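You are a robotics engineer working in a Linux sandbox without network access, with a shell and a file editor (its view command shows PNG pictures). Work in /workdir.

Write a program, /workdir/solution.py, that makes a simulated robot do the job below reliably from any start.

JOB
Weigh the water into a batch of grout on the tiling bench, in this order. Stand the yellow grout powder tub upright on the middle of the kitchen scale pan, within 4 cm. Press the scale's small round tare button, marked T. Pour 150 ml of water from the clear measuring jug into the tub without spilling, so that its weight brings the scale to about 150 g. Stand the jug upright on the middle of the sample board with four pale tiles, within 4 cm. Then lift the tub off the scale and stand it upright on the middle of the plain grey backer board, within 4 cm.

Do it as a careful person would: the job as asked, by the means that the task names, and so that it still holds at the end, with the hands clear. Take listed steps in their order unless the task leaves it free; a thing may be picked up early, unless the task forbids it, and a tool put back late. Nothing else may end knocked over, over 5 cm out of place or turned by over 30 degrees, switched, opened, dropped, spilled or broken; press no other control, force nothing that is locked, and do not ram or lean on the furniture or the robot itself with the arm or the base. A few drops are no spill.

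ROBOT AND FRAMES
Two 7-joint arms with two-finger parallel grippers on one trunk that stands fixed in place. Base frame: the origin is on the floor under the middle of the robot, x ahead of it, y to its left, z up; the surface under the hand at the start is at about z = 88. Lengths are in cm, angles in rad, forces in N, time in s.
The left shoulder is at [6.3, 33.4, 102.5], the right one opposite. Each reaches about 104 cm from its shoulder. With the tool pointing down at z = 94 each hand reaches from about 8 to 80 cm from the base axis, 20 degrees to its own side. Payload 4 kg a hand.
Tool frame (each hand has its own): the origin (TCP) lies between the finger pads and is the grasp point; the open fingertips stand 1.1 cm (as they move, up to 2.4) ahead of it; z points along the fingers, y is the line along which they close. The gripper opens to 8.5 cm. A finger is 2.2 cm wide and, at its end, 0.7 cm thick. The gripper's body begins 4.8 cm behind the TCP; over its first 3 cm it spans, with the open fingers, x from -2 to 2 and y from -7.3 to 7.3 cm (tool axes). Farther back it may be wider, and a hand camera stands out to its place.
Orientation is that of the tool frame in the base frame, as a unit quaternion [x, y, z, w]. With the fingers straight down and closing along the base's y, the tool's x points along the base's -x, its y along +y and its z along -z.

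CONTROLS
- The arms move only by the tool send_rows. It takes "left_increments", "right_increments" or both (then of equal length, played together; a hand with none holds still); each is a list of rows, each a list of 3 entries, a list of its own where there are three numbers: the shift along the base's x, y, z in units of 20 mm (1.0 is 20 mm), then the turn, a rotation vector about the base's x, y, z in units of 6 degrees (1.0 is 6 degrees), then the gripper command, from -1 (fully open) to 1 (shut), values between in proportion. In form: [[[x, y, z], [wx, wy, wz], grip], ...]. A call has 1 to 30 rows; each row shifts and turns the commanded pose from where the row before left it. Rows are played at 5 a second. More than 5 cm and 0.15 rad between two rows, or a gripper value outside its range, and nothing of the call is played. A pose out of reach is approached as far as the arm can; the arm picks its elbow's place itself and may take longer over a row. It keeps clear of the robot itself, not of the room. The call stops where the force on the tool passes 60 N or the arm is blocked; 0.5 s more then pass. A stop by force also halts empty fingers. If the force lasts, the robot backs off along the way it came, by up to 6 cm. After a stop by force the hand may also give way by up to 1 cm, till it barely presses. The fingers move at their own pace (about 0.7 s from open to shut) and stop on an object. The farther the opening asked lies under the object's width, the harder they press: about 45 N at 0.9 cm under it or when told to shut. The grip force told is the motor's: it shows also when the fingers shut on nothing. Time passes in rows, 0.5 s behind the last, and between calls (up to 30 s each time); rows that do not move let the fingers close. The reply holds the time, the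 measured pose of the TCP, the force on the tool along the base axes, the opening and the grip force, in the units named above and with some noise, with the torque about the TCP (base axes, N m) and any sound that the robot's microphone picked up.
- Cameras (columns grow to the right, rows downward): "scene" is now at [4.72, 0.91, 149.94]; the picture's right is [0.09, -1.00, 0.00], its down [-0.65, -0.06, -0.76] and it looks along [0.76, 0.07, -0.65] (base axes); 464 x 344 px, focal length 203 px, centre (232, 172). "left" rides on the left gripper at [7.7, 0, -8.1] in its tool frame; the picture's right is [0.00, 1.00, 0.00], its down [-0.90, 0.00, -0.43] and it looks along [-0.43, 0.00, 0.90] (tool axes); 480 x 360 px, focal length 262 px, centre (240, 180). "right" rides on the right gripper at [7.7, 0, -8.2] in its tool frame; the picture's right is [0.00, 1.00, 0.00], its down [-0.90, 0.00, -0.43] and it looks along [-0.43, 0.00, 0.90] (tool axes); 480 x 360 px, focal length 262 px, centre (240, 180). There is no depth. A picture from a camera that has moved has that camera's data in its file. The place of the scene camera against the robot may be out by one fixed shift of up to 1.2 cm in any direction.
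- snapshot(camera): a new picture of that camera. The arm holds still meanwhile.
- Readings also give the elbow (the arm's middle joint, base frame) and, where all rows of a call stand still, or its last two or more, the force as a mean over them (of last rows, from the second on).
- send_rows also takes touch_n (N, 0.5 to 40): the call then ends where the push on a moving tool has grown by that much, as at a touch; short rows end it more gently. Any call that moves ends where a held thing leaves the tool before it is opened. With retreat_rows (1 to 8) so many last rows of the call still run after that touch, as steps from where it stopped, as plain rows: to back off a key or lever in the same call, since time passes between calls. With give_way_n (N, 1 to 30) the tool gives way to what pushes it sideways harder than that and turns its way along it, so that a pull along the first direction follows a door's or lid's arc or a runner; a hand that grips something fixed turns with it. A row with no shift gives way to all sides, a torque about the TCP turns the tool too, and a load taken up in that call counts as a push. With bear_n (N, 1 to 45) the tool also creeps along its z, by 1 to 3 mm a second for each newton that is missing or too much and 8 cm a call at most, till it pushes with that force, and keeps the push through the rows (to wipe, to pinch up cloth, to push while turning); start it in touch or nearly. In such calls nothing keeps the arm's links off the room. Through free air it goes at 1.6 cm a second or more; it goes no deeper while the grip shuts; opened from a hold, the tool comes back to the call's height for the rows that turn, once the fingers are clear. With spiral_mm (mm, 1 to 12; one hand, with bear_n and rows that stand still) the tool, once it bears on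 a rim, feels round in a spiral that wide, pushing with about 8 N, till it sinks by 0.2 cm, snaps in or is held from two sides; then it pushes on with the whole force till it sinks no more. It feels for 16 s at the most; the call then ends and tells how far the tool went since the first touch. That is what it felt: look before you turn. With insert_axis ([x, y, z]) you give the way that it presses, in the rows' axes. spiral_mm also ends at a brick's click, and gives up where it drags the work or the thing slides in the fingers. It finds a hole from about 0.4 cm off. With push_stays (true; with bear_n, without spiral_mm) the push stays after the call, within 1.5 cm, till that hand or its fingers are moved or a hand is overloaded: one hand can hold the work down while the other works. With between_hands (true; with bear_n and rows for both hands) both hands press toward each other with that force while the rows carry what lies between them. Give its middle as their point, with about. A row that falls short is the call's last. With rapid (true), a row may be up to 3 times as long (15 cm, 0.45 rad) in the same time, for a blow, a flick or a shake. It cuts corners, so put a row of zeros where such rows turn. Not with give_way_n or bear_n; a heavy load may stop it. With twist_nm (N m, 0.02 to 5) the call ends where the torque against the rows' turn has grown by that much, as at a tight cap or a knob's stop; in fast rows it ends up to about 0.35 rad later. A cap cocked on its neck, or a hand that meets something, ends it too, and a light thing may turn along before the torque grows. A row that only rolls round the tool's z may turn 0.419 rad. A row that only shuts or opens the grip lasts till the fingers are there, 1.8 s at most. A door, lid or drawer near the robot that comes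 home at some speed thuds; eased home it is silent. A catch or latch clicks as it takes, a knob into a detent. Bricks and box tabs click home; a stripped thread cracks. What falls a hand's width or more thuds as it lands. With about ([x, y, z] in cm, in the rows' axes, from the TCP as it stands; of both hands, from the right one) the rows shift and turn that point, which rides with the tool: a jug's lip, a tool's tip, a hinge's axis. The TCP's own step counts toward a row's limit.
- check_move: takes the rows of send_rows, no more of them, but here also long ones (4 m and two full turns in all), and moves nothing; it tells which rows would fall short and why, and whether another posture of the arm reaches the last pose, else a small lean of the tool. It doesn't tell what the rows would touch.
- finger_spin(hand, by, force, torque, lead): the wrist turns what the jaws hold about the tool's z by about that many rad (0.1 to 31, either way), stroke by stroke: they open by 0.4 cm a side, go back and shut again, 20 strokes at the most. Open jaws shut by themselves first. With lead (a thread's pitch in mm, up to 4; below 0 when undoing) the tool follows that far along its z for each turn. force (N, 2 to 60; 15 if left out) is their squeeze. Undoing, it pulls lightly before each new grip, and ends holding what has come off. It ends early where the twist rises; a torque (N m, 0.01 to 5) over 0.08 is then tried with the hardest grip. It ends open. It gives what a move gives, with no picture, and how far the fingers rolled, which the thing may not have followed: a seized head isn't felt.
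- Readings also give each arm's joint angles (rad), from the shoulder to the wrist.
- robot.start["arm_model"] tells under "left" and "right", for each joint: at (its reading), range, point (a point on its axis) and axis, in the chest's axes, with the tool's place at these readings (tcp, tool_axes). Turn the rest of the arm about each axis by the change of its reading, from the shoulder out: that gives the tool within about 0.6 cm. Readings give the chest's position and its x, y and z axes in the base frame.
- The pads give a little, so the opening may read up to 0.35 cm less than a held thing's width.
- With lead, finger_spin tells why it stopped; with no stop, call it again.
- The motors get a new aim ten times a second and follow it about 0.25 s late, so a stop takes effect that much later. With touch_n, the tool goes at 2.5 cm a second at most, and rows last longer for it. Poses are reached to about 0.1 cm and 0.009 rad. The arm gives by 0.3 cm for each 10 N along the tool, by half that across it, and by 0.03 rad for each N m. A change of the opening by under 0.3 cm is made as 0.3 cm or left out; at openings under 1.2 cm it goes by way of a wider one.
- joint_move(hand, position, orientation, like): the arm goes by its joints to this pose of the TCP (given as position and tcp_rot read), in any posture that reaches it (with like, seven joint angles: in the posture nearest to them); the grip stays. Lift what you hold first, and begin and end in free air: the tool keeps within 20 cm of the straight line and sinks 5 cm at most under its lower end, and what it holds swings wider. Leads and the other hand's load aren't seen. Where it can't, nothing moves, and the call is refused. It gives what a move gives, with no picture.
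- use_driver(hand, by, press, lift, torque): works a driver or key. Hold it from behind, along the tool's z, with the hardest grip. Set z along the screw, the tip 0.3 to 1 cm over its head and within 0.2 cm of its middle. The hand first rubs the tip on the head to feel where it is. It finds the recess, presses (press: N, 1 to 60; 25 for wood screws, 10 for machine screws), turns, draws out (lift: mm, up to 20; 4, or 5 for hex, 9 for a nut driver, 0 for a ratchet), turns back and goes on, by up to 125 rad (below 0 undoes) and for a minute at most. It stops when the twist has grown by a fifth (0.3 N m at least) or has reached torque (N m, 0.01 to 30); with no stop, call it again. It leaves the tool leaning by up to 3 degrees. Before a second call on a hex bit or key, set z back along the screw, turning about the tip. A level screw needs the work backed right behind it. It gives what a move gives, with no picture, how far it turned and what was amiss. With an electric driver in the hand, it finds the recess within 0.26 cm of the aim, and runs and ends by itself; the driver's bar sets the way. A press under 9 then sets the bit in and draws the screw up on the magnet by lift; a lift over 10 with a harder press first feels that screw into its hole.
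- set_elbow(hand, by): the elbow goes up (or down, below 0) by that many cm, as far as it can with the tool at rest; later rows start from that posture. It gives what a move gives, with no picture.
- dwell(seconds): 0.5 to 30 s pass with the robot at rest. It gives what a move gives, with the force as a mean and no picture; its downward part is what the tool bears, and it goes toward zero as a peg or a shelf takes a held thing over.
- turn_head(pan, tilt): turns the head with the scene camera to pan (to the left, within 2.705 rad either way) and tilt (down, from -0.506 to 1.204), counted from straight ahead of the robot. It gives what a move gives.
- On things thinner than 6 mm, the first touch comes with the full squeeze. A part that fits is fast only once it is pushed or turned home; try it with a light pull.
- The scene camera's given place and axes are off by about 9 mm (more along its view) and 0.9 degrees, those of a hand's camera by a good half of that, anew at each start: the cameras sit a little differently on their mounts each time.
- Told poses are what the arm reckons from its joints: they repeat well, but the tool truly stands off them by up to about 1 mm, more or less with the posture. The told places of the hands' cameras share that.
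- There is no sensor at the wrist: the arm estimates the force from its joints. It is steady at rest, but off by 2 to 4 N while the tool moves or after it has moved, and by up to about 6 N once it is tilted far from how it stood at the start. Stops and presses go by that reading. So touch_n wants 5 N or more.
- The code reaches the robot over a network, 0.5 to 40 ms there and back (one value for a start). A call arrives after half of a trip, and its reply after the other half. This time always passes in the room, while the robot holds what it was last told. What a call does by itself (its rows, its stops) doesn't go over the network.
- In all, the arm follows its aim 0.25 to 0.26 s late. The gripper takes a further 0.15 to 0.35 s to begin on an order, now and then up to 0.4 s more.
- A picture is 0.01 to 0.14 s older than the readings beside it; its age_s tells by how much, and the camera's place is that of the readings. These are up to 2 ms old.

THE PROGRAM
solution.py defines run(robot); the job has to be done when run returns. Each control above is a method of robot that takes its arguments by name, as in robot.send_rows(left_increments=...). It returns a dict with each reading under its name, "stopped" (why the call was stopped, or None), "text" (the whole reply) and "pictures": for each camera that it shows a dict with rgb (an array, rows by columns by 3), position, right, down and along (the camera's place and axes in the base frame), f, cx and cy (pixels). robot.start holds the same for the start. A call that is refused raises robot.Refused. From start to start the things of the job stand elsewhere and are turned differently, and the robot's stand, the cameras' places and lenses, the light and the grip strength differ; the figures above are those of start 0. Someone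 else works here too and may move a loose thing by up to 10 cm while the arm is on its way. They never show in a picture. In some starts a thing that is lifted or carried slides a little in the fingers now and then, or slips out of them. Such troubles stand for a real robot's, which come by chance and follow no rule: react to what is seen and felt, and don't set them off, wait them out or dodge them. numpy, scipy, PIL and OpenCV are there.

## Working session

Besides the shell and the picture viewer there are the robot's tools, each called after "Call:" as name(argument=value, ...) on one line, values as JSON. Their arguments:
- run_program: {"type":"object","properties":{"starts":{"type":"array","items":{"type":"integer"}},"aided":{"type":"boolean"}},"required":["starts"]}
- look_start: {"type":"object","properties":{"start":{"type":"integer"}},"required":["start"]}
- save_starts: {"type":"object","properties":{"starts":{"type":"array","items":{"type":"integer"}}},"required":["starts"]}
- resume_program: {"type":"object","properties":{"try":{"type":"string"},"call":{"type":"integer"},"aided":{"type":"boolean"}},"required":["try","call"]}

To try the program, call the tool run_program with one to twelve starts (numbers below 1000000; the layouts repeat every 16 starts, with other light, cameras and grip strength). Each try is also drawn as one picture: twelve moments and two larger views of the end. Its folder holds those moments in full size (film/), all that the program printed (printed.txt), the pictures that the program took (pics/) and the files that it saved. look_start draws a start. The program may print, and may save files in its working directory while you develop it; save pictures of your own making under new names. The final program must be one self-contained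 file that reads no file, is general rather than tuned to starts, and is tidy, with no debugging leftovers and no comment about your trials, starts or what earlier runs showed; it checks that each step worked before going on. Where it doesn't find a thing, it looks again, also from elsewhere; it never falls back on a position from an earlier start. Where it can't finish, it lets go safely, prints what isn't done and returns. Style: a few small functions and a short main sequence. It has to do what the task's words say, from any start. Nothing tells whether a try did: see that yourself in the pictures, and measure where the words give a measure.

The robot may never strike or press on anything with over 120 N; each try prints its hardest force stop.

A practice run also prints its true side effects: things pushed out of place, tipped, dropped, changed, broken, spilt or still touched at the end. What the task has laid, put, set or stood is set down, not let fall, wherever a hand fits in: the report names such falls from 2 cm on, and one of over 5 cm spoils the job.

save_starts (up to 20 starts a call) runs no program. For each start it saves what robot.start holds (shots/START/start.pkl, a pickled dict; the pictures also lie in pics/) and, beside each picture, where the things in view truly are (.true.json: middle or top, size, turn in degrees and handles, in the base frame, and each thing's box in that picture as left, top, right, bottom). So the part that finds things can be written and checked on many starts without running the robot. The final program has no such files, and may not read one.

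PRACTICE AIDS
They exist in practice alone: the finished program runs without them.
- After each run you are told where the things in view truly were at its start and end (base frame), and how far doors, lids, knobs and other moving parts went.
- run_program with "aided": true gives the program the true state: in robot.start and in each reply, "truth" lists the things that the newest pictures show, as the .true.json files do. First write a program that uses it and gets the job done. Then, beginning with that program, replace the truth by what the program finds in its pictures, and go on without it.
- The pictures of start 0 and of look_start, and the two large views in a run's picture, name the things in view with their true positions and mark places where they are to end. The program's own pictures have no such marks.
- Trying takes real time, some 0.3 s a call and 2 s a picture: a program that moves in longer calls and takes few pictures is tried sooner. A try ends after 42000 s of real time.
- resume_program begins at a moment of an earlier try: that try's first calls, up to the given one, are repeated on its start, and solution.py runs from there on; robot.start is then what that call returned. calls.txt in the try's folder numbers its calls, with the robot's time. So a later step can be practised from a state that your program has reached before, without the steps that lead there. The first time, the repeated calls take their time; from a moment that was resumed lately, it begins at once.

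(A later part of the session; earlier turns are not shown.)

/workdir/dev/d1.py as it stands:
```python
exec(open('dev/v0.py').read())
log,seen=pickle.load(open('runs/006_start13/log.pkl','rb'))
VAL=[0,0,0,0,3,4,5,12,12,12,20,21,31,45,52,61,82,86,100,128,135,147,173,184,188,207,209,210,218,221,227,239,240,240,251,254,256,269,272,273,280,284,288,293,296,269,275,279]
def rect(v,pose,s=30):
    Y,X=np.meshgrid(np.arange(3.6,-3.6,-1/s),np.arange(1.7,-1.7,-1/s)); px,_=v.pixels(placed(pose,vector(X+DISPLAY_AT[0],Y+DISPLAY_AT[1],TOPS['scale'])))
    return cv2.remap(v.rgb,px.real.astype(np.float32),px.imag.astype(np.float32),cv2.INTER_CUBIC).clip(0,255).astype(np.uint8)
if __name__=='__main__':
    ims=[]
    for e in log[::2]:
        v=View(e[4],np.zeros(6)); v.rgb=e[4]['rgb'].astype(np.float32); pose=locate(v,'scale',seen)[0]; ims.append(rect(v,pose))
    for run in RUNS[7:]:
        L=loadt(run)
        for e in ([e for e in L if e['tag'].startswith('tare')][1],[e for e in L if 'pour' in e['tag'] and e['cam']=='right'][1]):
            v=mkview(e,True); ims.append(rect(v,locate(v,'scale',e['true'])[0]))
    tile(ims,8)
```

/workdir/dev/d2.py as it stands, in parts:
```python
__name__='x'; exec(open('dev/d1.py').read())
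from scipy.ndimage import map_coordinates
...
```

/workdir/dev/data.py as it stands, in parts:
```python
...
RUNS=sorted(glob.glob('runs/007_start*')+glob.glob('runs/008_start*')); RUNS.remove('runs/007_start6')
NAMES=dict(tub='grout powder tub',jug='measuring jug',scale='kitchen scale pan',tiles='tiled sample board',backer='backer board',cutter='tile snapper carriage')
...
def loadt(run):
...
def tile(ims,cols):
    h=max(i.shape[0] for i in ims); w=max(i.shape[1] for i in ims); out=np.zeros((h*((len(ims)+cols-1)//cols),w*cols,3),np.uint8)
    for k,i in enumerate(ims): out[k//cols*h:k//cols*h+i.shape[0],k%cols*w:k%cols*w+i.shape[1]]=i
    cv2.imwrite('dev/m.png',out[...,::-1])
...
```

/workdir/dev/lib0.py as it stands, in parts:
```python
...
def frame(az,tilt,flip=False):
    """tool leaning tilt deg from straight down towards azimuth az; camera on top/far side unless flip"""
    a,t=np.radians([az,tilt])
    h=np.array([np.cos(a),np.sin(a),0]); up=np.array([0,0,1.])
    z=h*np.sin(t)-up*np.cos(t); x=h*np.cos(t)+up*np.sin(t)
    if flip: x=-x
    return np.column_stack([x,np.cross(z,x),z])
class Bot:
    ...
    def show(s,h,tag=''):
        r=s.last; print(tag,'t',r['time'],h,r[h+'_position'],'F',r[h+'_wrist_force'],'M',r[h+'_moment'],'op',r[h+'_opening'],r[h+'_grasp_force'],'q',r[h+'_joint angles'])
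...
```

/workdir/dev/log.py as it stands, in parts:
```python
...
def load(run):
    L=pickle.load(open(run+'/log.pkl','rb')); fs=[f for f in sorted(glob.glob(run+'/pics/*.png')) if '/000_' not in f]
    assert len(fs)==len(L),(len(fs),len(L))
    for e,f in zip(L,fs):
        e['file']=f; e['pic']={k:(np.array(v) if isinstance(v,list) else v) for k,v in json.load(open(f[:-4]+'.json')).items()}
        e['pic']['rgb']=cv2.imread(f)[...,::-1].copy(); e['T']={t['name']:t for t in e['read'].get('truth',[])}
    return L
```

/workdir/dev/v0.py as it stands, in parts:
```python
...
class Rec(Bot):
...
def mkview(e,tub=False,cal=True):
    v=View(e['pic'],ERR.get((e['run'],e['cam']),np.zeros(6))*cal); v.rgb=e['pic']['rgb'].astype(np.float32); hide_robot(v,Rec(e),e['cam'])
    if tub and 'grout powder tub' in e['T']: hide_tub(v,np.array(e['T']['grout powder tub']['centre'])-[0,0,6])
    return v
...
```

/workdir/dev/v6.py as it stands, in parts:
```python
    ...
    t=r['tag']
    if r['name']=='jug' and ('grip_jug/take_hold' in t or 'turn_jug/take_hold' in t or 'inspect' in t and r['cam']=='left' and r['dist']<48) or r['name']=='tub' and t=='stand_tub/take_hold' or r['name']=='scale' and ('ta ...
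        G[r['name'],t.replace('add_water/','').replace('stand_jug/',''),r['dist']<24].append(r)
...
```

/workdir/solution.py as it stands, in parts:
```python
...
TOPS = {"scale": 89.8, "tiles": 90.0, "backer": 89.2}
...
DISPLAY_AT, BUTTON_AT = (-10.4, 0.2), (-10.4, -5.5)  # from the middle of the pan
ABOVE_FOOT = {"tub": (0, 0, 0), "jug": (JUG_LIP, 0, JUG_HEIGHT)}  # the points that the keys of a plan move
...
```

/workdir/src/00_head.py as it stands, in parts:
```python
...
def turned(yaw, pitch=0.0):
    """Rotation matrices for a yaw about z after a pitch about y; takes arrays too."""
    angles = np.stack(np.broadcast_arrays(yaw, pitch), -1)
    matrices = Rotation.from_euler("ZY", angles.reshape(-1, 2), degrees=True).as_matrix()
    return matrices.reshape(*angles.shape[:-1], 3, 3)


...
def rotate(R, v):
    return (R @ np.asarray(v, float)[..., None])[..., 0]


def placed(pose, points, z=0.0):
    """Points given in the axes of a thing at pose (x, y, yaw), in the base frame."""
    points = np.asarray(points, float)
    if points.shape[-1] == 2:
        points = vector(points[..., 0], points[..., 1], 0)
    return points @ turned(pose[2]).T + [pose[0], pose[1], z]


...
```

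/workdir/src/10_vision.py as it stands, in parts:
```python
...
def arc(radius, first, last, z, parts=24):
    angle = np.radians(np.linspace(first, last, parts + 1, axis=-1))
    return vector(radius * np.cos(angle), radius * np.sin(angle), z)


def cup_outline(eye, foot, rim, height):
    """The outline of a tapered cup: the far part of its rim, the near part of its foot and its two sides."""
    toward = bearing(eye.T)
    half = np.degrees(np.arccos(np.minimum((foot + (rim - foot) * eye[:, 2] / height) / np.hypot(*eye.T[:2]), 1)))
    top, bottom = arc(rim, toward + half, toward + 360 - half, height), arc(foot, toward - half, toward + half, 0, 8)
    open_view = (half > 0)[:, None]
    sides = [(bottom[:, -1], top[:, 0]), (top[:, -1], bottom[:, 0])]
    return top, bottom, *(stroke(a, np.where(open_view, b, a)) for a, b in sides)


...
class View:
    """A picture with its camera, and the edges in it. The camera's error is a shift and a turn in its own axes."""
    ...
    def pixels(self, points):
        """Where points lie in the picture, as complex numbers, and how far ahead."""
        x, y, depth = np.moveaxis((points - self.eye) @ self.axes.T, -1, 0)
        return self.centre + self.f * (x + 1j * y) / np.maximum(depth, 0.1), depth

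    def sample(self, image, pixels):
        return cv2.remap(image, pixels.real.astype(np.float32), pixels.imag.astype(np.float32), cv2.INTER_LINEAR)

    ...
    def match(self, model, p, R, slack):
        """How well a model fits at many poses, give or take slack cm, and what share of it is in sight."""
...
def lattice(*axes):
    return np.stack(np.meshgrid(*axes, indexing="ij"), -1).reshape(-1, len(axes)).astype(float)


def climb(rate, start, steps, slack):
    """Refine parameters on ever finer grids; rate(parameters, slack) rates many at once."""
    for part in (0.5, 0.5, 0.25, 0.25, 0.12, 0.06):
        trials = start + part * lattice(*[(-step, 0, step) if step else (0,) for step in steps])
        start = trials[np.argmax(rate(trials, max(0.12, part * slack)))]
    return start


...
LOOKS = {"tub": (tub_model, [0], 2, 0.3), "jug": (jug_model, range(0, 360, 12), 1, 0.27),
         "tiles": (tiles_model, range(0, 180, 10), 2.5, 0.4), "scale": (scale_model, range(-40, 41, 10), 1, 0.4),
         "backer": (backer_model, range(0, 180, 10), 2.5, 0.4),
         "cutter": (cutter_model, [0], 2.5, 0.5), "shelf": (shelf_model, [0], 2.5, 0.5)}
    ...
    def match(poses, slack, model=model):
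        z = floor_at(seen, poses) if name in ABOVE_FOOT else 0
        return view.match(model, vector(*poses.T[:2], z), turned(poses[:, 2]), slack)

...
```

```bash
cd /workdir && cat > src/15_read.py <<'EOF'


# The display's digits and its "g", side by side.
GLYPHS = np.array([[".:+#".find(mark) for mark in row.replace(" ", "")] for row in (
    "........ ........ ........ ........ ........ ........ ........ ........ ........ ........ ...:....",
    "..++#+.. ..:++:.. .:++#+:. .:+##+:. ....+#:. .++++++. ..:+#+:. :++++++: .:++++:. .:++#+.. .+##++#+",
    ".+#::#+. .++##:.. .##::#+. .##::##. ...:##:. .#+::::. .+#+:#+. .::::+#: .#+::+#. .+#::#+. :#+..+#+",
    ".#+..+#. .:.+#:.. :+:..+#. .::..+#: ..:++#:. .#+..... .#+..... .....++. :#+..+#: :#:..+#. :#:..:#+",
    ":#:..:#: ...+#:.. .....+#. .....++. ..+::#:. .#+:::.. :#:..... ....:#:. .++..++. :#:..:#: :#:..:#+",
    ":#:..:#: ...+#:.. ....+#:. ...+#+:. .:+.:#:. :#####+. :##+##+. ...:#+.. ..####:. :#+..+#: :#:..:#+",
    ":#:..:#: ...+#:.. ...+#+.. ...:+#:. :+:.:#:. .::..+#: :#+..+#: ...+#... .++::++. .+#++##: :#+..+#+",
    ":#:..:#: ...+#:.. ..+#:... .....+#: +#::+#+: .....:#+ :#:..:#: ..:#+... :#:..:#: ..::.:#: .+##++#+",
    ".#+..+#. ...+#:.. .+#:.... :+:..:#: +++++##+ .::..:#: .#+..:#: ..:#:... :#:..:#+ .....+#. .....:#+",
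    ".+#::#+. .::+#+:. :##::::. :##::##: ....:#:. :##::##: .+#::##. ..+#:... :#+::+#: .+#::#+. .+:..+#:",
    "..+##+.. .++++++: :++++++: .:+##+:. ....:+:. .:+##+:. ..+##+:. ..++:... .:++++:. .:+#++.. .:#++#+.",
    "........ ........ ........ ........ ........ ........ ........ ........ ........ ........ ...::...",
)]).reshape(12, 11, 8).transpose(1, 0, 2).reshape(11, -1)


def normalised(rows):
    rows = rows - rows.mean(-1, keepdims=True)
    return rows / (np.linalg.norm(rows, axis=-1, keepdims=True) + 1e-6)


def weight(view, seen):
    """The grams on the scale's display, or None if it can't be read."""
    def likeness(right, down, size):
        cell = (lattice(range(12), range(8)) - [5.5, 3.5]) / 8 + [down, right]
        spots = DISPLAY_AT - size * cell + lattice(*[np.arange(-0.24, 0.25, 0.06)] * 2)[:, None]
        ink = -np.exp(view.sample(view.tones["line"], view.pixels(placed(pose, spots, TOPS["scale"]))[0]))
        return (normalised(ink) @ normalised(GLYPHS).T).max(0)

    pose = climb(lambda poses, slack: view.match(scale_model, poses * [1, 1, 0], turned(poses[:, 2]), slack)[0],
                 seen["scale"], (0.6, 0.6, 3), 0.6)
    readings = []
    for count, size in ((1, 1.235), (2, 1.235), (3, 1.148)):
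        digits = np.array([likeness(place - count / 2 - 0.33, -0.18, size)[:10] for place in range(count)])
        sureness = min(*digits.max(1), likeness(count / 2 + 0.22, 0.15, size)[10])
        readings.append((sureness, int("".join(map(str, digits.argmax(1))))))
    sureness, grams = max(readings)
    return grams if sureness > 0.7 else None
EOF
cat > dev/d4.py <<'EOF'
__name__='x'; exec(open('dev/d1.py').read())
src=open('src/15_read.py').read().replace("return grams if sureness > 0.7 else None","return grams,sureness,sorted(readings)[-2][0]"); exec(src)
rng=np.random.default_rng(0)
def degrade(pic,k,blur,noise):
    im=cv2.resize(pic['rgb'].astype(np.float32),None,fx=k,fy=k,interpolation=cv2.INTER_AREA); im=cv2.GaussianBlur(im,(0,0),blur)*0.6+rng.normal(0,noise,im.shape)
    return dict(pic,rgb=im.clip(0,255),f=pic['f']*k,cx=pic['cx']*k,cy=pic['cy']*k)
for k,blur,noise in((1,.1,0),(.8,.7,3),(.65,.7,3),(.65,1,4),(.5,.8,4)):
    out=[]; t0=time.time()
    for e,val in zip(log,VAL):
        v=View(degrade(e[4],k,blur,noise),np.zeros(6)); out.append((val,*weight(v,dict(scale=seen['scale']+rng.normal(0,.3,3)))))
    out=np.array(out); print(k,blur,'wrong',out[out[:,0]!=out[:,1]][:,:3].tolist(),'sure',np.percentile(out[:,2],[0,50]),'second',out[:,3].max().round(2),(time.time()-t0)/48)
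out=[]
for run in RUNS:
    L=loadt(run); T=[e for e in L if e['tag'].startswith('tare')]
    for e,val in [(T[0],321),(T[1],321),(T[2],0)]+[(e,0) for e in L if ('pour' in e['tag'] or 'grip_jug/inspect' in e['tag'] and e['tag'].startswith('add')) and e['cam']=='right']:
        v=mkview(e,True); w=weight(v,e['true']); out.append((val,*w,np.linalg.norm(v.eye-placed(e['true']['scale'],DISPLAY_AT,89.8))))
        if w[0]!=val or w[1]<0.8: print(run,e['i'],e['tag'][:25],np.array(out[-1]))
out=np.array(out); print(len(out),np.percentile(out[:,2],[0,10,50]),out[:,3].max(),np.percentile(out[:,4],[0,50,100]))
EOF
python3 dev/d4.py
```

```text
1 0.1 wrong [[0.0, 3.0, 0.18471155649014603], [21.0, 7.0, 0.1820155390552015], [31.0, 3.0, 0.16043808968042858], [45.0, 3.0, 0.18371158725188122], [82.0, 2.0, 0.1727211317809787], [173.0, 33.0, 0.20673976941159344], [209.0, 22.0, 0.20473199773639336], [210.0, 32.0, 0.21132099936321957], [251.0, 23.0, 0.20357763492820424]] sure [0.16 0.94] second 0.4 0.03237081070741018
0.8 0.7 wrong [[207.0, 22.0, 0.14587752145346158], [296.0, 333.0, 0.18119729977790927]] sure [0.15 0.9 ] second 0.4 0.02451464533805847
0.65 0.7 wrong [[0.0, 3.0, 0.10230088168622545], [4.0, 7.0, 0.1298055293259136], [5.0, 3.0, 0.12782327515581304], [100.0, 31.0, 0.08066719634396388], [147.0, 11.0, 0.0986373774490075], [207.0, 23.0, 0.103338331994999], [221.0, 33.0, 0.1380212277160051], [227.0, 331.0, 0.10649036034354799], [256.0, 333.0, 0.11401093712635157], [280.0, 23.0, 0.11870902079617246]] sure [0.08 0.87] second 0.41 0.019795591632525127
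0.65 1 wrong [[0.0, 6.0, 0.09280585837421587], [12.0, 2.0, 0.06664830795690001], [12.0, 3.0, 0.08480294923979807], [100.0, 12.0, 0.06939429156710862], [147.0, 64.0, -0.003244774237311232], [227.0, 333.0, 0.05877232750120847], [240.0, 36.0, 0.028565046597748847], [251.0, 37.0, 0.08040827467709775], [284.0, 124.0, 0.07713906346809138], [296.0, 4.0, -0.005372610389961768], [269.0, 66.0, 0.05427581327720565]] sure [-0.01  0.77] second 0.41 0.019566978017489117
0.5 0.8 wrong [[5.0, 3.0, -0.0031058931034313453], [135.0, 13.0, 0.012731333446012134], [184.0, 126.0, 0.04072477898076297], [240.0, 46.0, 0.03845109836290897], [256.0, 4.0, -0.05528353358781411], [273.0, 271.0, 0.7553310609251271], [284.0, 32.0, 0.07692966745904159], [293.0, 291.0, 0.7248614849690072]] sure [-0.06  0.75] second 0.43 0.013487547636032104
runs/007_start4 17 add_water/grip_jug/inspec [ 0.    0.    0.71  0.36 35.09]
runs/007_start8 25 add_water/grip_jug/inspec [  0.   430.     0.1    0.07  37.86]
runs/008_start12 27 add_water/grip_jug/inspec [ 0.   70.    0.34  0.23 35.3 ]
runs/008_start15 23 add_water/grip_jug/inspec [ 0.    0.    0.78  0.44 35.38]
runs/008_start15 30 add_water/grip_jug/inspec [ 0.   41.    0.4   0.31 39.  ]
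runs/008_start204 27 add_water/grip_jug/inspec [ 0.    1.    0.58  0.36 35.05]
runs/008_start29 27 add_water/grip_jug/inspec [ 0.    5.    0.14  0.   41.55]
runs/008_start29 34 add_water/grip_jug/inspec [  0.   544.     0.     0.    43.06]
runs/008_start318 25 add_water/grip_jug/inspec [ 0.   34.    0.18  0.   39.3 ]
132 [0.   0.88 0.91] 0.43726697547519827 [17.45 23.45 43.06]
```

```bash
cd /workdir && sed -i 's/seen\["scale"\], (0.6, 0.6, 3), 0.6)/seen["scale"], (1.2, 1.2, 3), 1.5)/' src/15_read.py && python3 dev/d4.py | grep -v "^runs"
```

```text
1 0.1 wrong [] sure [0.92 0.94] second 0.41 0.0533268948396047
0.8 0.7 wrong [] sure [0.88 0.9 ] second 0.4 0.03443873425324758
0.65 0.7 wrong [] sure [0.83 0.87] second 0.43 0.022653982043266296
0.65 1 wrong [] sure [0.73 0.78] second 0.41 0.02268994351228078
0.5 0.8 wrong [[293.0, 291.0, 0.7261019671412796]] sure [0.69 0.75] second 0.41 0.018237014611562092
132 [0.   0.88 0.91] 0.48735687669572225 [17.45 23.45 43.06]
```

```bash
cd /workdir && cat >> src/10_vision.py <<'EOF'


def load_pose(bot, plan):
    """Where the foot of the load would be, and how turned, if it sat in the fingers as planned."""
    p, R = bot.pose(plan.hand)
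    R = R @ plan.frame.T
    return p - R @ (plan.offset + ABOVE_FOOT[bot.held]), R


def load_seen(view, bot, plan):
    """Where the foot of the load is seen to be, how turned, and how well that fits."""
    (foot, R), (tcp, tool) = load_pose(bot, plan), bot.pose(plan.hand)

    def poses(slips):
        turn = Rotation.from_rotvec(slips[:, 3:] @ tool.T, degrees=True).as_matrix()
        return tcp + slips[:, :3] @ tool.T + rotate(turn, foot - tcp), turn @ R

    def rate(slips, slack):
        return view.match(LOOKS[bot.held][0], *poses(slips), slack)[0] - np.abs(slips) @ [0.01, 0, 0.01, 0.003, 0.001, 0.003]

    trials = lattice(np.arange(-3, 3.1, 0.75), [0], np.arange(-1.5, 3.1, 0.75), [0], range(-24, 25, 6), [0])
    starts = [np.zeros(6), *trials[np.argsort(-rate(trials, 0.6))[:2]]]
    slips = np.array([climb(rate, start, (0.7, 0, 0.7, 4, 6, 4), 0.7) for start in starts])
    rates = rate(slips, 0.15)
    return *(each[np.argmax(rates)] for each in poses(slips)), rates.max()
EOF
cat > dev/i1.py <<'EOF'
exec(open('dev/v0.py').read())
res=[]
for run in RUNS[7:][int(sys.argv[1])::2]:
    for e in loadt(run):
        if 'd' not in e: continue
        bot=Rec(e); plan=SimpleNamespace(hand=e['cam'],offset=e['offset'],frame=e['frame']); v=mkview(e); t0=time.time()
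        p,R,fit=load_seen(v,bot,plan); p0,R0=load_pose(bot,plan); c=np.array([0,0,6] if e['held']=='tub' else [-1.35,0,7.25])
        res.append(dict(run=run,i=e['i'],name=e['held'],tag=e['tag'],p=p,R=R,p0=p0,R0=R0,fit=fit,d=p+R@c-p0-R0@c,true=e['d'],tilt=np.degrees(np.arccos(R[2,2])),ttilt=e['T'][NAMES[e['held']]]['tilt'],t=time.time()-t0,op=e['read'][e['cam']+'_opening']))
pickle.dump(res,open(f'dev/in{sys.argv[1]}.pkl','wb'))
EOF
cat > dev/i2.py <<'EOF'
exec(open('dev/v0.py').read())
R=pickle.load(open('dev/in0.pkl','rb'))+pickle.load(open('dev/in1.pkl','rb')); show=[]
for name in('tub','jug'):
    rs=[r for r in R if r['name']==name]; e=np.array([r['d']-r['true'] for r in rs]); dt=np.array([r['tilt']-r['ttilt'] for r in rs])
    print(name,len(rs),'err mean',e.mean(0),'sd',e.std(0),'max',abs(e).max(0),'tilt',dt.mean().round(1),dt.std().round(1),abs(dt).max().round(1),'fit',np.percentile([r['fit'] for r in rs],[0,10,50]),'t',np.mean([r['t'] for r in rs]).round(2))
    for key in(lambda r:-np.linalg.norm(r['d']-r['true']),lambda r:r['true'][2]):
        got=set()
        for r in sorted(rs,key=key):
            if r['run'] not in got and len(got)<3: got.add(r['run']); show.append(r)
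ims=[]
for r in show:
    e=loadt(r['run'])[r['i']]; v=mkview(e); im=np.clip(v.rgb*(0.7+0.5*v.clear[...,None]),0,255).astype(np.uint8)
    for p,Q,col in((r['p0'],r['R0'],(0,255,0)),(r['p'],r['R'],(255,0,0))):
        for kind,w,line in LOOKS[r['name']][0]((Q.T@(v.eye-p))[None]):
            px,d=v.pixels(p+line.reshape(-1,3)@Q.T)
            for q in px[d>1]: cv2.circle(im,(int(q.real),int(q.imag)),2,col,-1)
    cv2.putText(im,f"{r['run'][14:]} {r['i']} {r['d'].round(1)} {r['tilt']:.0f} T{r['true'].round(1)} {r['ttilt']:.0f} f{r['fit']:.2f}",(3,14),0,0.5,(0,255,255)); ims.append(im)
tile(ims,4)
EOF
time (OMP_NUM_THREADS=1 python3 dev/i1.py 0 & OMP_NUM_THREADS=1 python3 dev/i1.py 1; wait) 2>&1 | tail -5; python3 dev/i2.py
```

```text
tub 128 err mean [-0.1  -0.09 -0.04] sd [0.46 0.39 0.54] max [1.34 1.16 1.64] tilt 4.4 2.7 12.0 fit [0.16 0.23 0.4 ] t 0.06
jug 145 err mean [-0.05  0.14  0.09] sd [0.2  0.31 0.33] max [0.89 0.99 1.2 ] tilt 0.8 1.6 9.4 fit [0.16 0.26 0.3 ] t 0.12
real	0m16.053s
user	0m31.126s
sys	0m0.293s
```

View /workdir/dev/m.png

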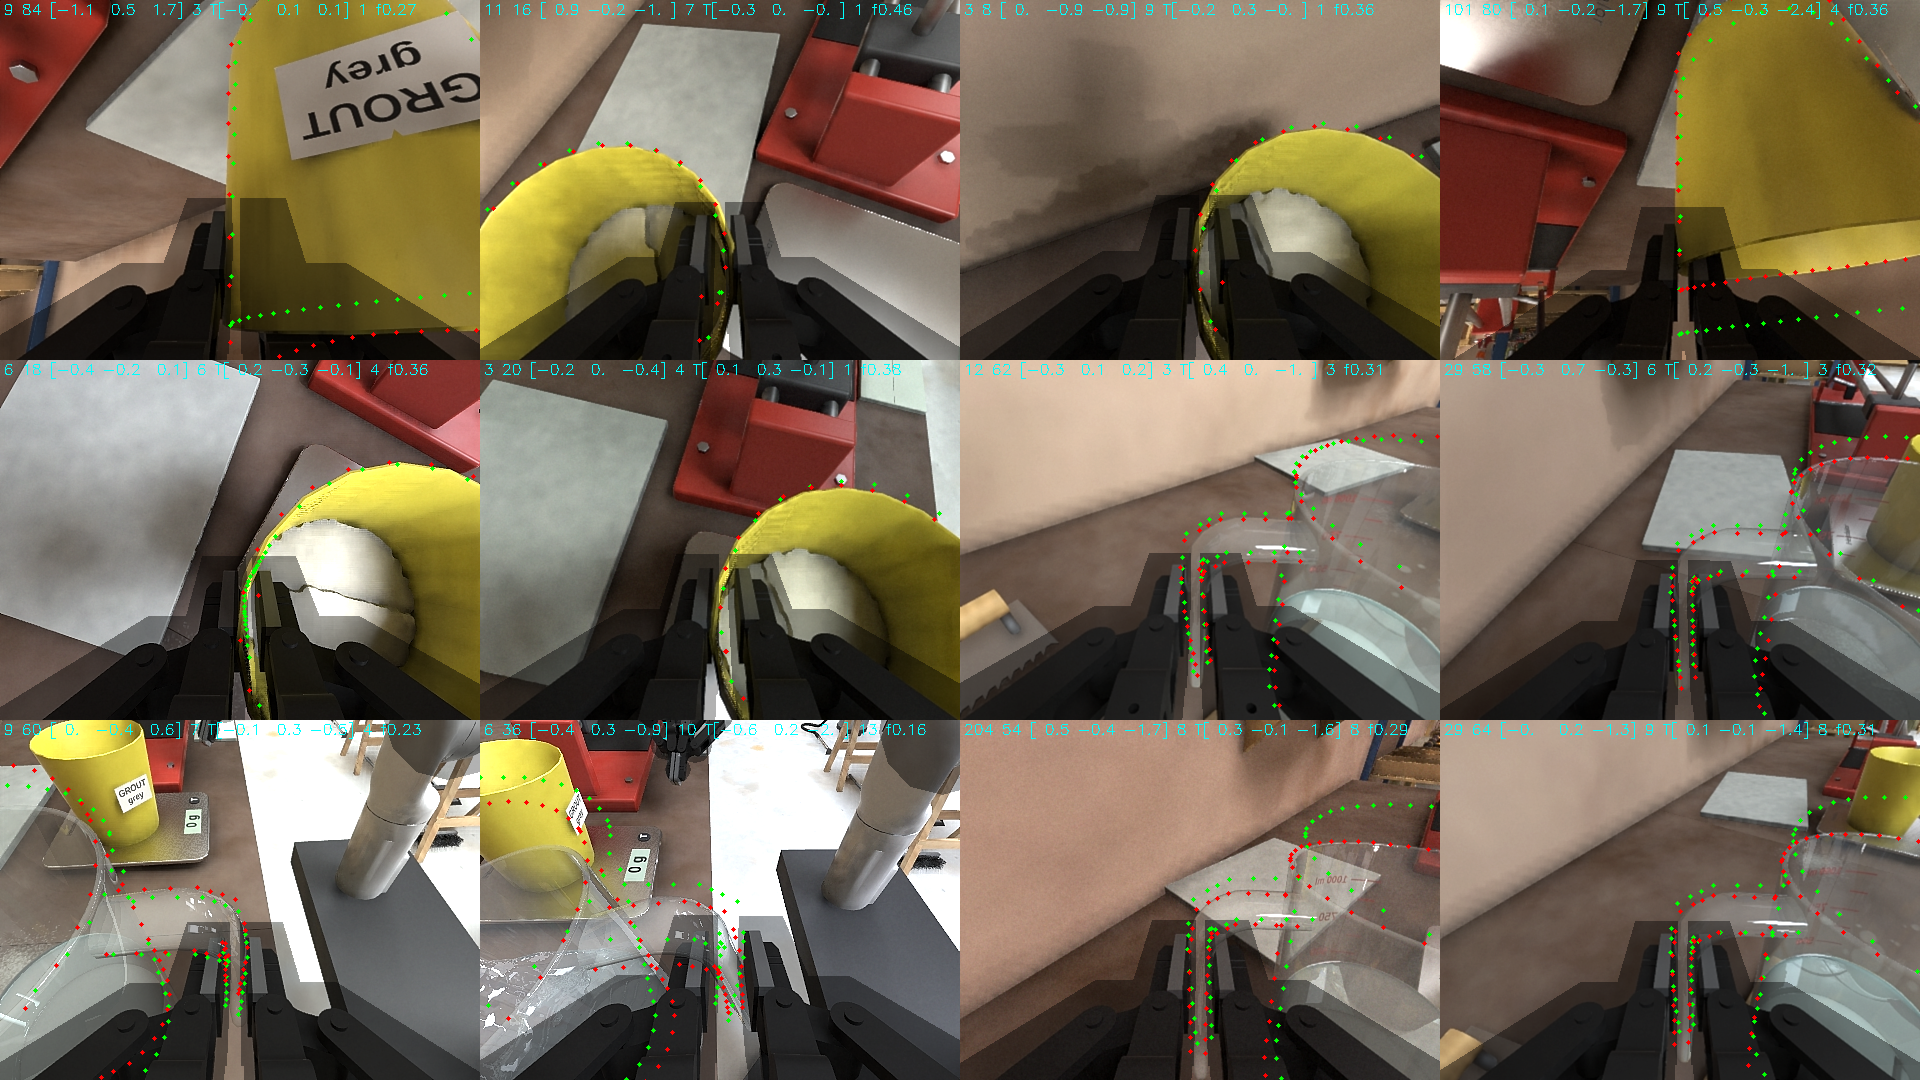

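```bash
cd /workdir && cat > dev/i3.py <<'EOF'
exec(open('dev/v0.py').read())
R=pickle.load(open('dev/in0.pkl','rb'))+pickle.load(open('dev/in1.pkl','rb')); np.set_printoptions(precision=1)
last=None
for r in R:
    d=r['R0'].T@r['true']
    if last is None or last['run']!=r['run'] or last['name']!=r['name'] or r['i']-last['i']>6: 
        if r['name']=='jug': print(f"\n{r['run'][14:]} first {d} t{r['ttilt']:.0f} op{r['op']:.2f}",end='')
    elif np.linalg.norm(d-ld)>0.3: print(f" | {r['name']} {r['i']} {r['tag'].split('/')[1][:4]} {d} t{r['ttilt']:.0f} op{r['op']:.2f} est {r['R0'].T@r['d']} {np.degrees(Rotation.from_matrix(r['R0'].T@r['R']).as_rotvec()).round()}",end='')
    last=r; ld=d
EOF
python3 dev/i3.py | sed 's/  */ /g'
```

```text
10 first [ 0. -0. -0.4] t4 op1.00
11 first [-0.1 -0.2 -0.4] t4 op0.99
14 first [-0.1 0.1 -0.4] t4 op1.00
204 first [-0.1 0. -0.5] t4 op1.00 | jug 54 deli [-0.2 0.3 -1.6] t8 op1.00 est [-0.2 0.6 -1.7] [-7. 3. 2.]
204 first [-0.1 0.2 -0.6] t4 op1.00 | jug 65 deli [-0.1 -0.1 -1.3] t3 op1.00 est [-0.1 -0.2 -1.3] [ 0. 4. -4.]
204 first [-0.1 0.2 -0.4] t5 op1.00
3 first [-0.1 -0.2 -0.4] t4 op1.01 | jug 38 carr [-0.1 0.2 -0.9] t3 op1.01 est [-0.1 0.4 -0.6] [-1. 3. 7.] | jug 48 pour [-0.1 0.1 -1.3] t29 op1.01 est [-0.2 -0. -1.5] [-0. 5. 3.] | tub 18 deli [ 0.3 0. -0.1] t4 op0.84 est [-0. -0.4 0.1] [-6. 2. -1.]
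6 first [-0.6 0.2 -2.1] t13 op1.51
6 first [-0.1 -0.3 -0.4] t3 op1.01 | jug 50 carr [-0.1 -0. -0.7] t3 op1.01 est [-0.2 0.1 -0.8] [-1. 4. 3.]
101 first [-0.1 0.2 -0.4] t4 op1.00 | jug 43 carr [-0.1 0.4 -0.7] t3 op1.00 est [-0.1 0.3 -0.7] [-1. 3. 0.] | jug 56 deli [-0.1 0.2 -1.4] t6 op1.00 est [-0. 0.2 -1.5] [-6. 1. -1.] | tub 80 deli [ 0.5 0.3 -2.4] t4 op0.48 est [ 0.2 0. -1.7] [-1. 8. 3.]
12 first [-0.1 -0. -0.4] t4 op0.99 | jug 56 deli [-0.2 0.2 -0.9] t3 op0.99 est [-0. -0.2 -0.4] [-0. 1. -2.]
15 first [-0.2 -0. -0.4] t4 op0.99
29 first [-0.1 0. -0.4] t4 op1.00 | jug 43 carr [-0.1 0.2 -1. ] t3 op1.00 est [-0.4 1.1 -1.3] [4. 7. 3.]
29 first [-0.1 0.4 -0.4] t4 op1.00
318 first [-0.1 -0. -0.3] t4 op1.00
9 first [-0.1 -0.2 -0.4] t4 op0.99
```

```bash
cd /workdir && python3 - <<'EOF'
s=open('src/10_vision.py').read()
a=s.index('def load_seen')
s=s[:a]+'''def load_seen(view, bot, plan):
    """Where the foot of the load is seen to be, and how turned. It may have slid down; the jug also swings."""
    (foot, R), tcp = load_pose(bot, plan), bot.pose(plan.hand)[0]
    swings = bot.held == "jug"

    def poses(slips):
        turn = Rotation.from_rotvec(slips[:, 1:] @ R.T, degrees=True).as_matrix()
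        return tcp + rotate(turn, foot - tcp - slips[:, :1] * R[:, 2]), turn @ R

    def rate(slips, slack):
        return view.match(LOOKS[bot.held][0], *poses(slips), max(slack, SL))[0] - abs(slips - usual) @ W

    usual = np.array([0, 0, 3.0 * swings, 0])
    trials = usual + swings * lattice([0], range(-12, 13, 4), (0, 4, 8), (-3, 0, 3))[:1 + 62 * swings]
    trials = (trials + lattice(np.arange(-0.4, 3, 0.4), [0], [0], [0])[:, None]).reshape(-1, 4)
    slip = climb(rate, trials[np.argmax(rate(trials, 0.3))], (0.4, *[3 * swings] * 3), 0.3)
    return *(each[0] for each in poses(slip[None])), rate(slip[None], 0.2)[0]
SL, W = 0.25, [0.01, 0.002, 0.003, 0.005]
'''
open('src/10_vision.py','w').write(s)
EOF
time (OMP_NUM_THREADS=1 python3 dev/i1.py 0 & OMP_NUM_THREADS=1 python3 dev/i1.py 1; wait) 2>&1 | tail -5; python3 dev/i2.py
```

```text
tub 128 err mean [ 0.02 -0.03 -0.47] sd [0.16 0.16 0.74] max [0.49 0.52 3.55] tilt -1.3 1.0 6.0 fit [0.06 0.09 0.23] t 0.01
jug 145 err mean [-0.07  0.22  0.04] sd [0.14 0.19 0.19] max [0.64 0.7  0.56] tilt 1.8 1.6 7.0 fit [0.21 0.26 0.31] t 0.04
real	0m6.934s
user	0m13.488s
sys	0m0.234s
```

View /workdir/dev/m.png

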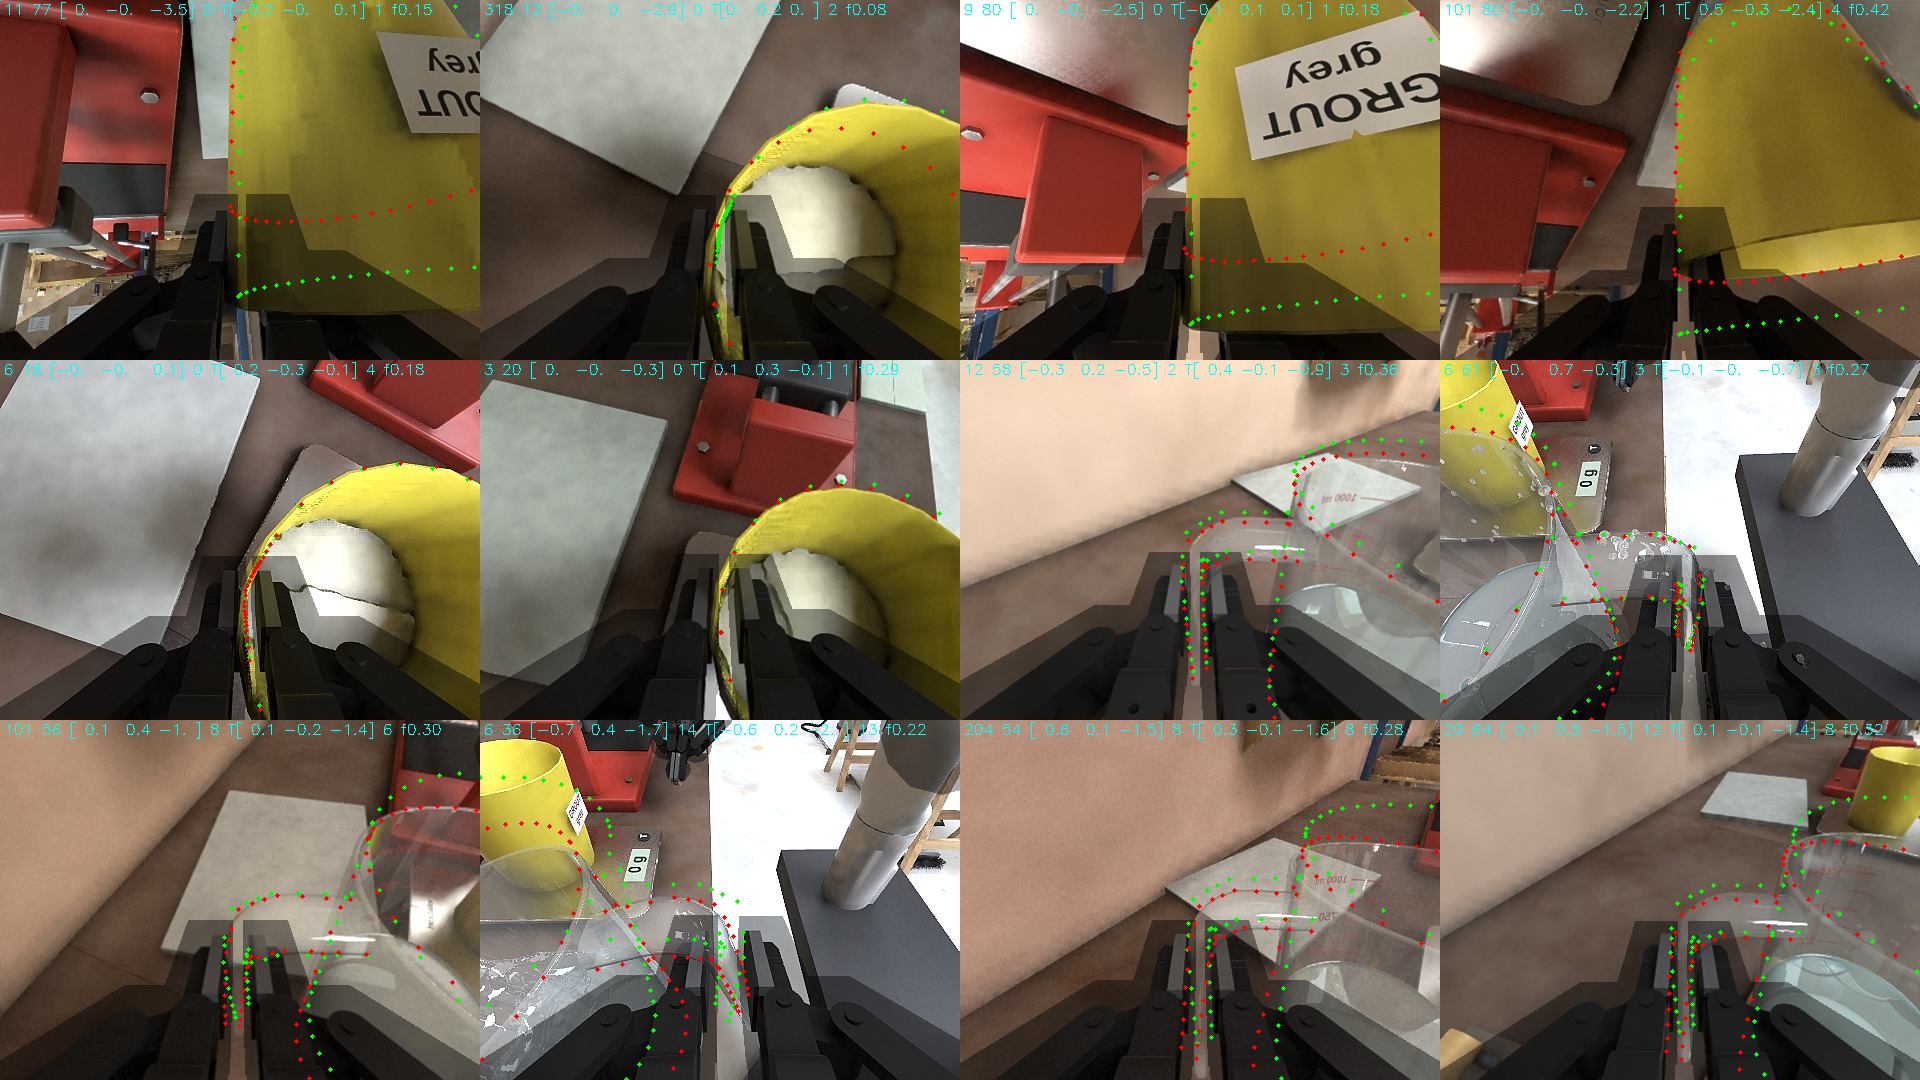

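```bash
cd /workdir && python3 - <<'EOF'
s=open('src/10_vision.py').read()
a=s.index('def load_seen')
s=s[:a]+'''# How a load may sit off in the fingers: down and sideways in cm, then roll, pitch and yaw.
SLIPS = {"tub": (np.arange(-0.4, 3.5, 0.4), (-0.4, 0, 0.4), [0], [0], [0]),
         "jug": (np.arange(-0.4, 2.5, 0.4), [0], range(-12, 13, 4), (3, 7, 11), (-3, 0, 3))}


def load_seen(view, bot, plan):
    """Where the foot of the load is seen to be, and how turned."""
    (foot, R), (tcp, tool) = load_pose(bot, plan), bot.pose(plan.hand)

    def poses(slips):
        turn = Rotation.from_rotvec(slips[:, 2:] @ R.T, degrees=True).as_matrix()
        return tcp + rotate(turn, foot - tcp + slips[:, :2] @ [-R[:, 2], tool[:, 1]]), turn @ R

    def rate(slips, slack):
        return view.match(LOOKS[bot.held][0], *poses(slips), max(slack, SL))[0] - abs(slips) @ W

    trials = lattice(*SLIPS[bot.held])
    steps = [np.ptp(values[:2]) for values in SLIPS[bot.held]]
    slip = climb(rate, trials[np.argmax(rate(trials, SL+0.05))], steps, 0.3)
    return *(each[0] for each in poses(slip[None])), rate(slip[None], 0.2)[0]
SL, W = 0.25, [0.015, 0.02, 0.002, 0.002, 0.005]
'''
s=s.replace('''    top, bottom = arc(rim, toward + half, toward + 360 - half, height), arc(foot, toward - half, toward + half, 0, 8)
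''','''    top = arc(rim, toward + half, toward - half + 360 * (eye[:, 2] > height), height)
    bottom = arc(foot, toward - half, toward + half, 0, 8)
''').replace("The outline of a tapered cup: the far part of its rim, the near part of its foot and its two sides.","The outline of a tapered cup: part of its rim, part of its foot and its two sides.")
open('src/10_vision.py','w').write(s)
EOF
for sl in 0.4 0.25; do sed -i "s/^SL, W = [0-9.]*,/SL, W = $sl,/" src/10_vision.py; (OMP_NUM_THREADS=1 python3 dev/i1.py 0 & OMP_NUM_THREADS=1 python3 dev/i1.py 1; wait) 2>&1 | tail -5; python3 dev/i2.py; done
```

```text
tub 128 err mean [-0.05  0.05 -0.04] sd [0.27 0.24 0.2 ] max [0.74 0.55 0.56] tilt -1.3 1.0 6.0 fit [0.27 0.33 0.43] t 0.01
jug 145 err mean [-0.09  0.25  0.04] sd [0.17 0.2  0.24] max [0.61 0.97 0.95] tilt 1.9 2.1 8.2 fit [0.23 0.27 0.31] t 0.04
tub 128 err mean [-0.06  0.04 -0.04] sd [0.26 0.24 0.26] max [0.66 0.58 0.87] tilt -1.3 1.0 6.0 fit [0.23 0.3  0.42] t 0.01
jug 145 err mean [-0.07  0.23  0.06] sd [0.16 0.18 0.22] max [0.65 0.69 1.01] tilt 1.7 1.9 8.4 fit [0.21 0.26 0.3 ] t 0.03
```

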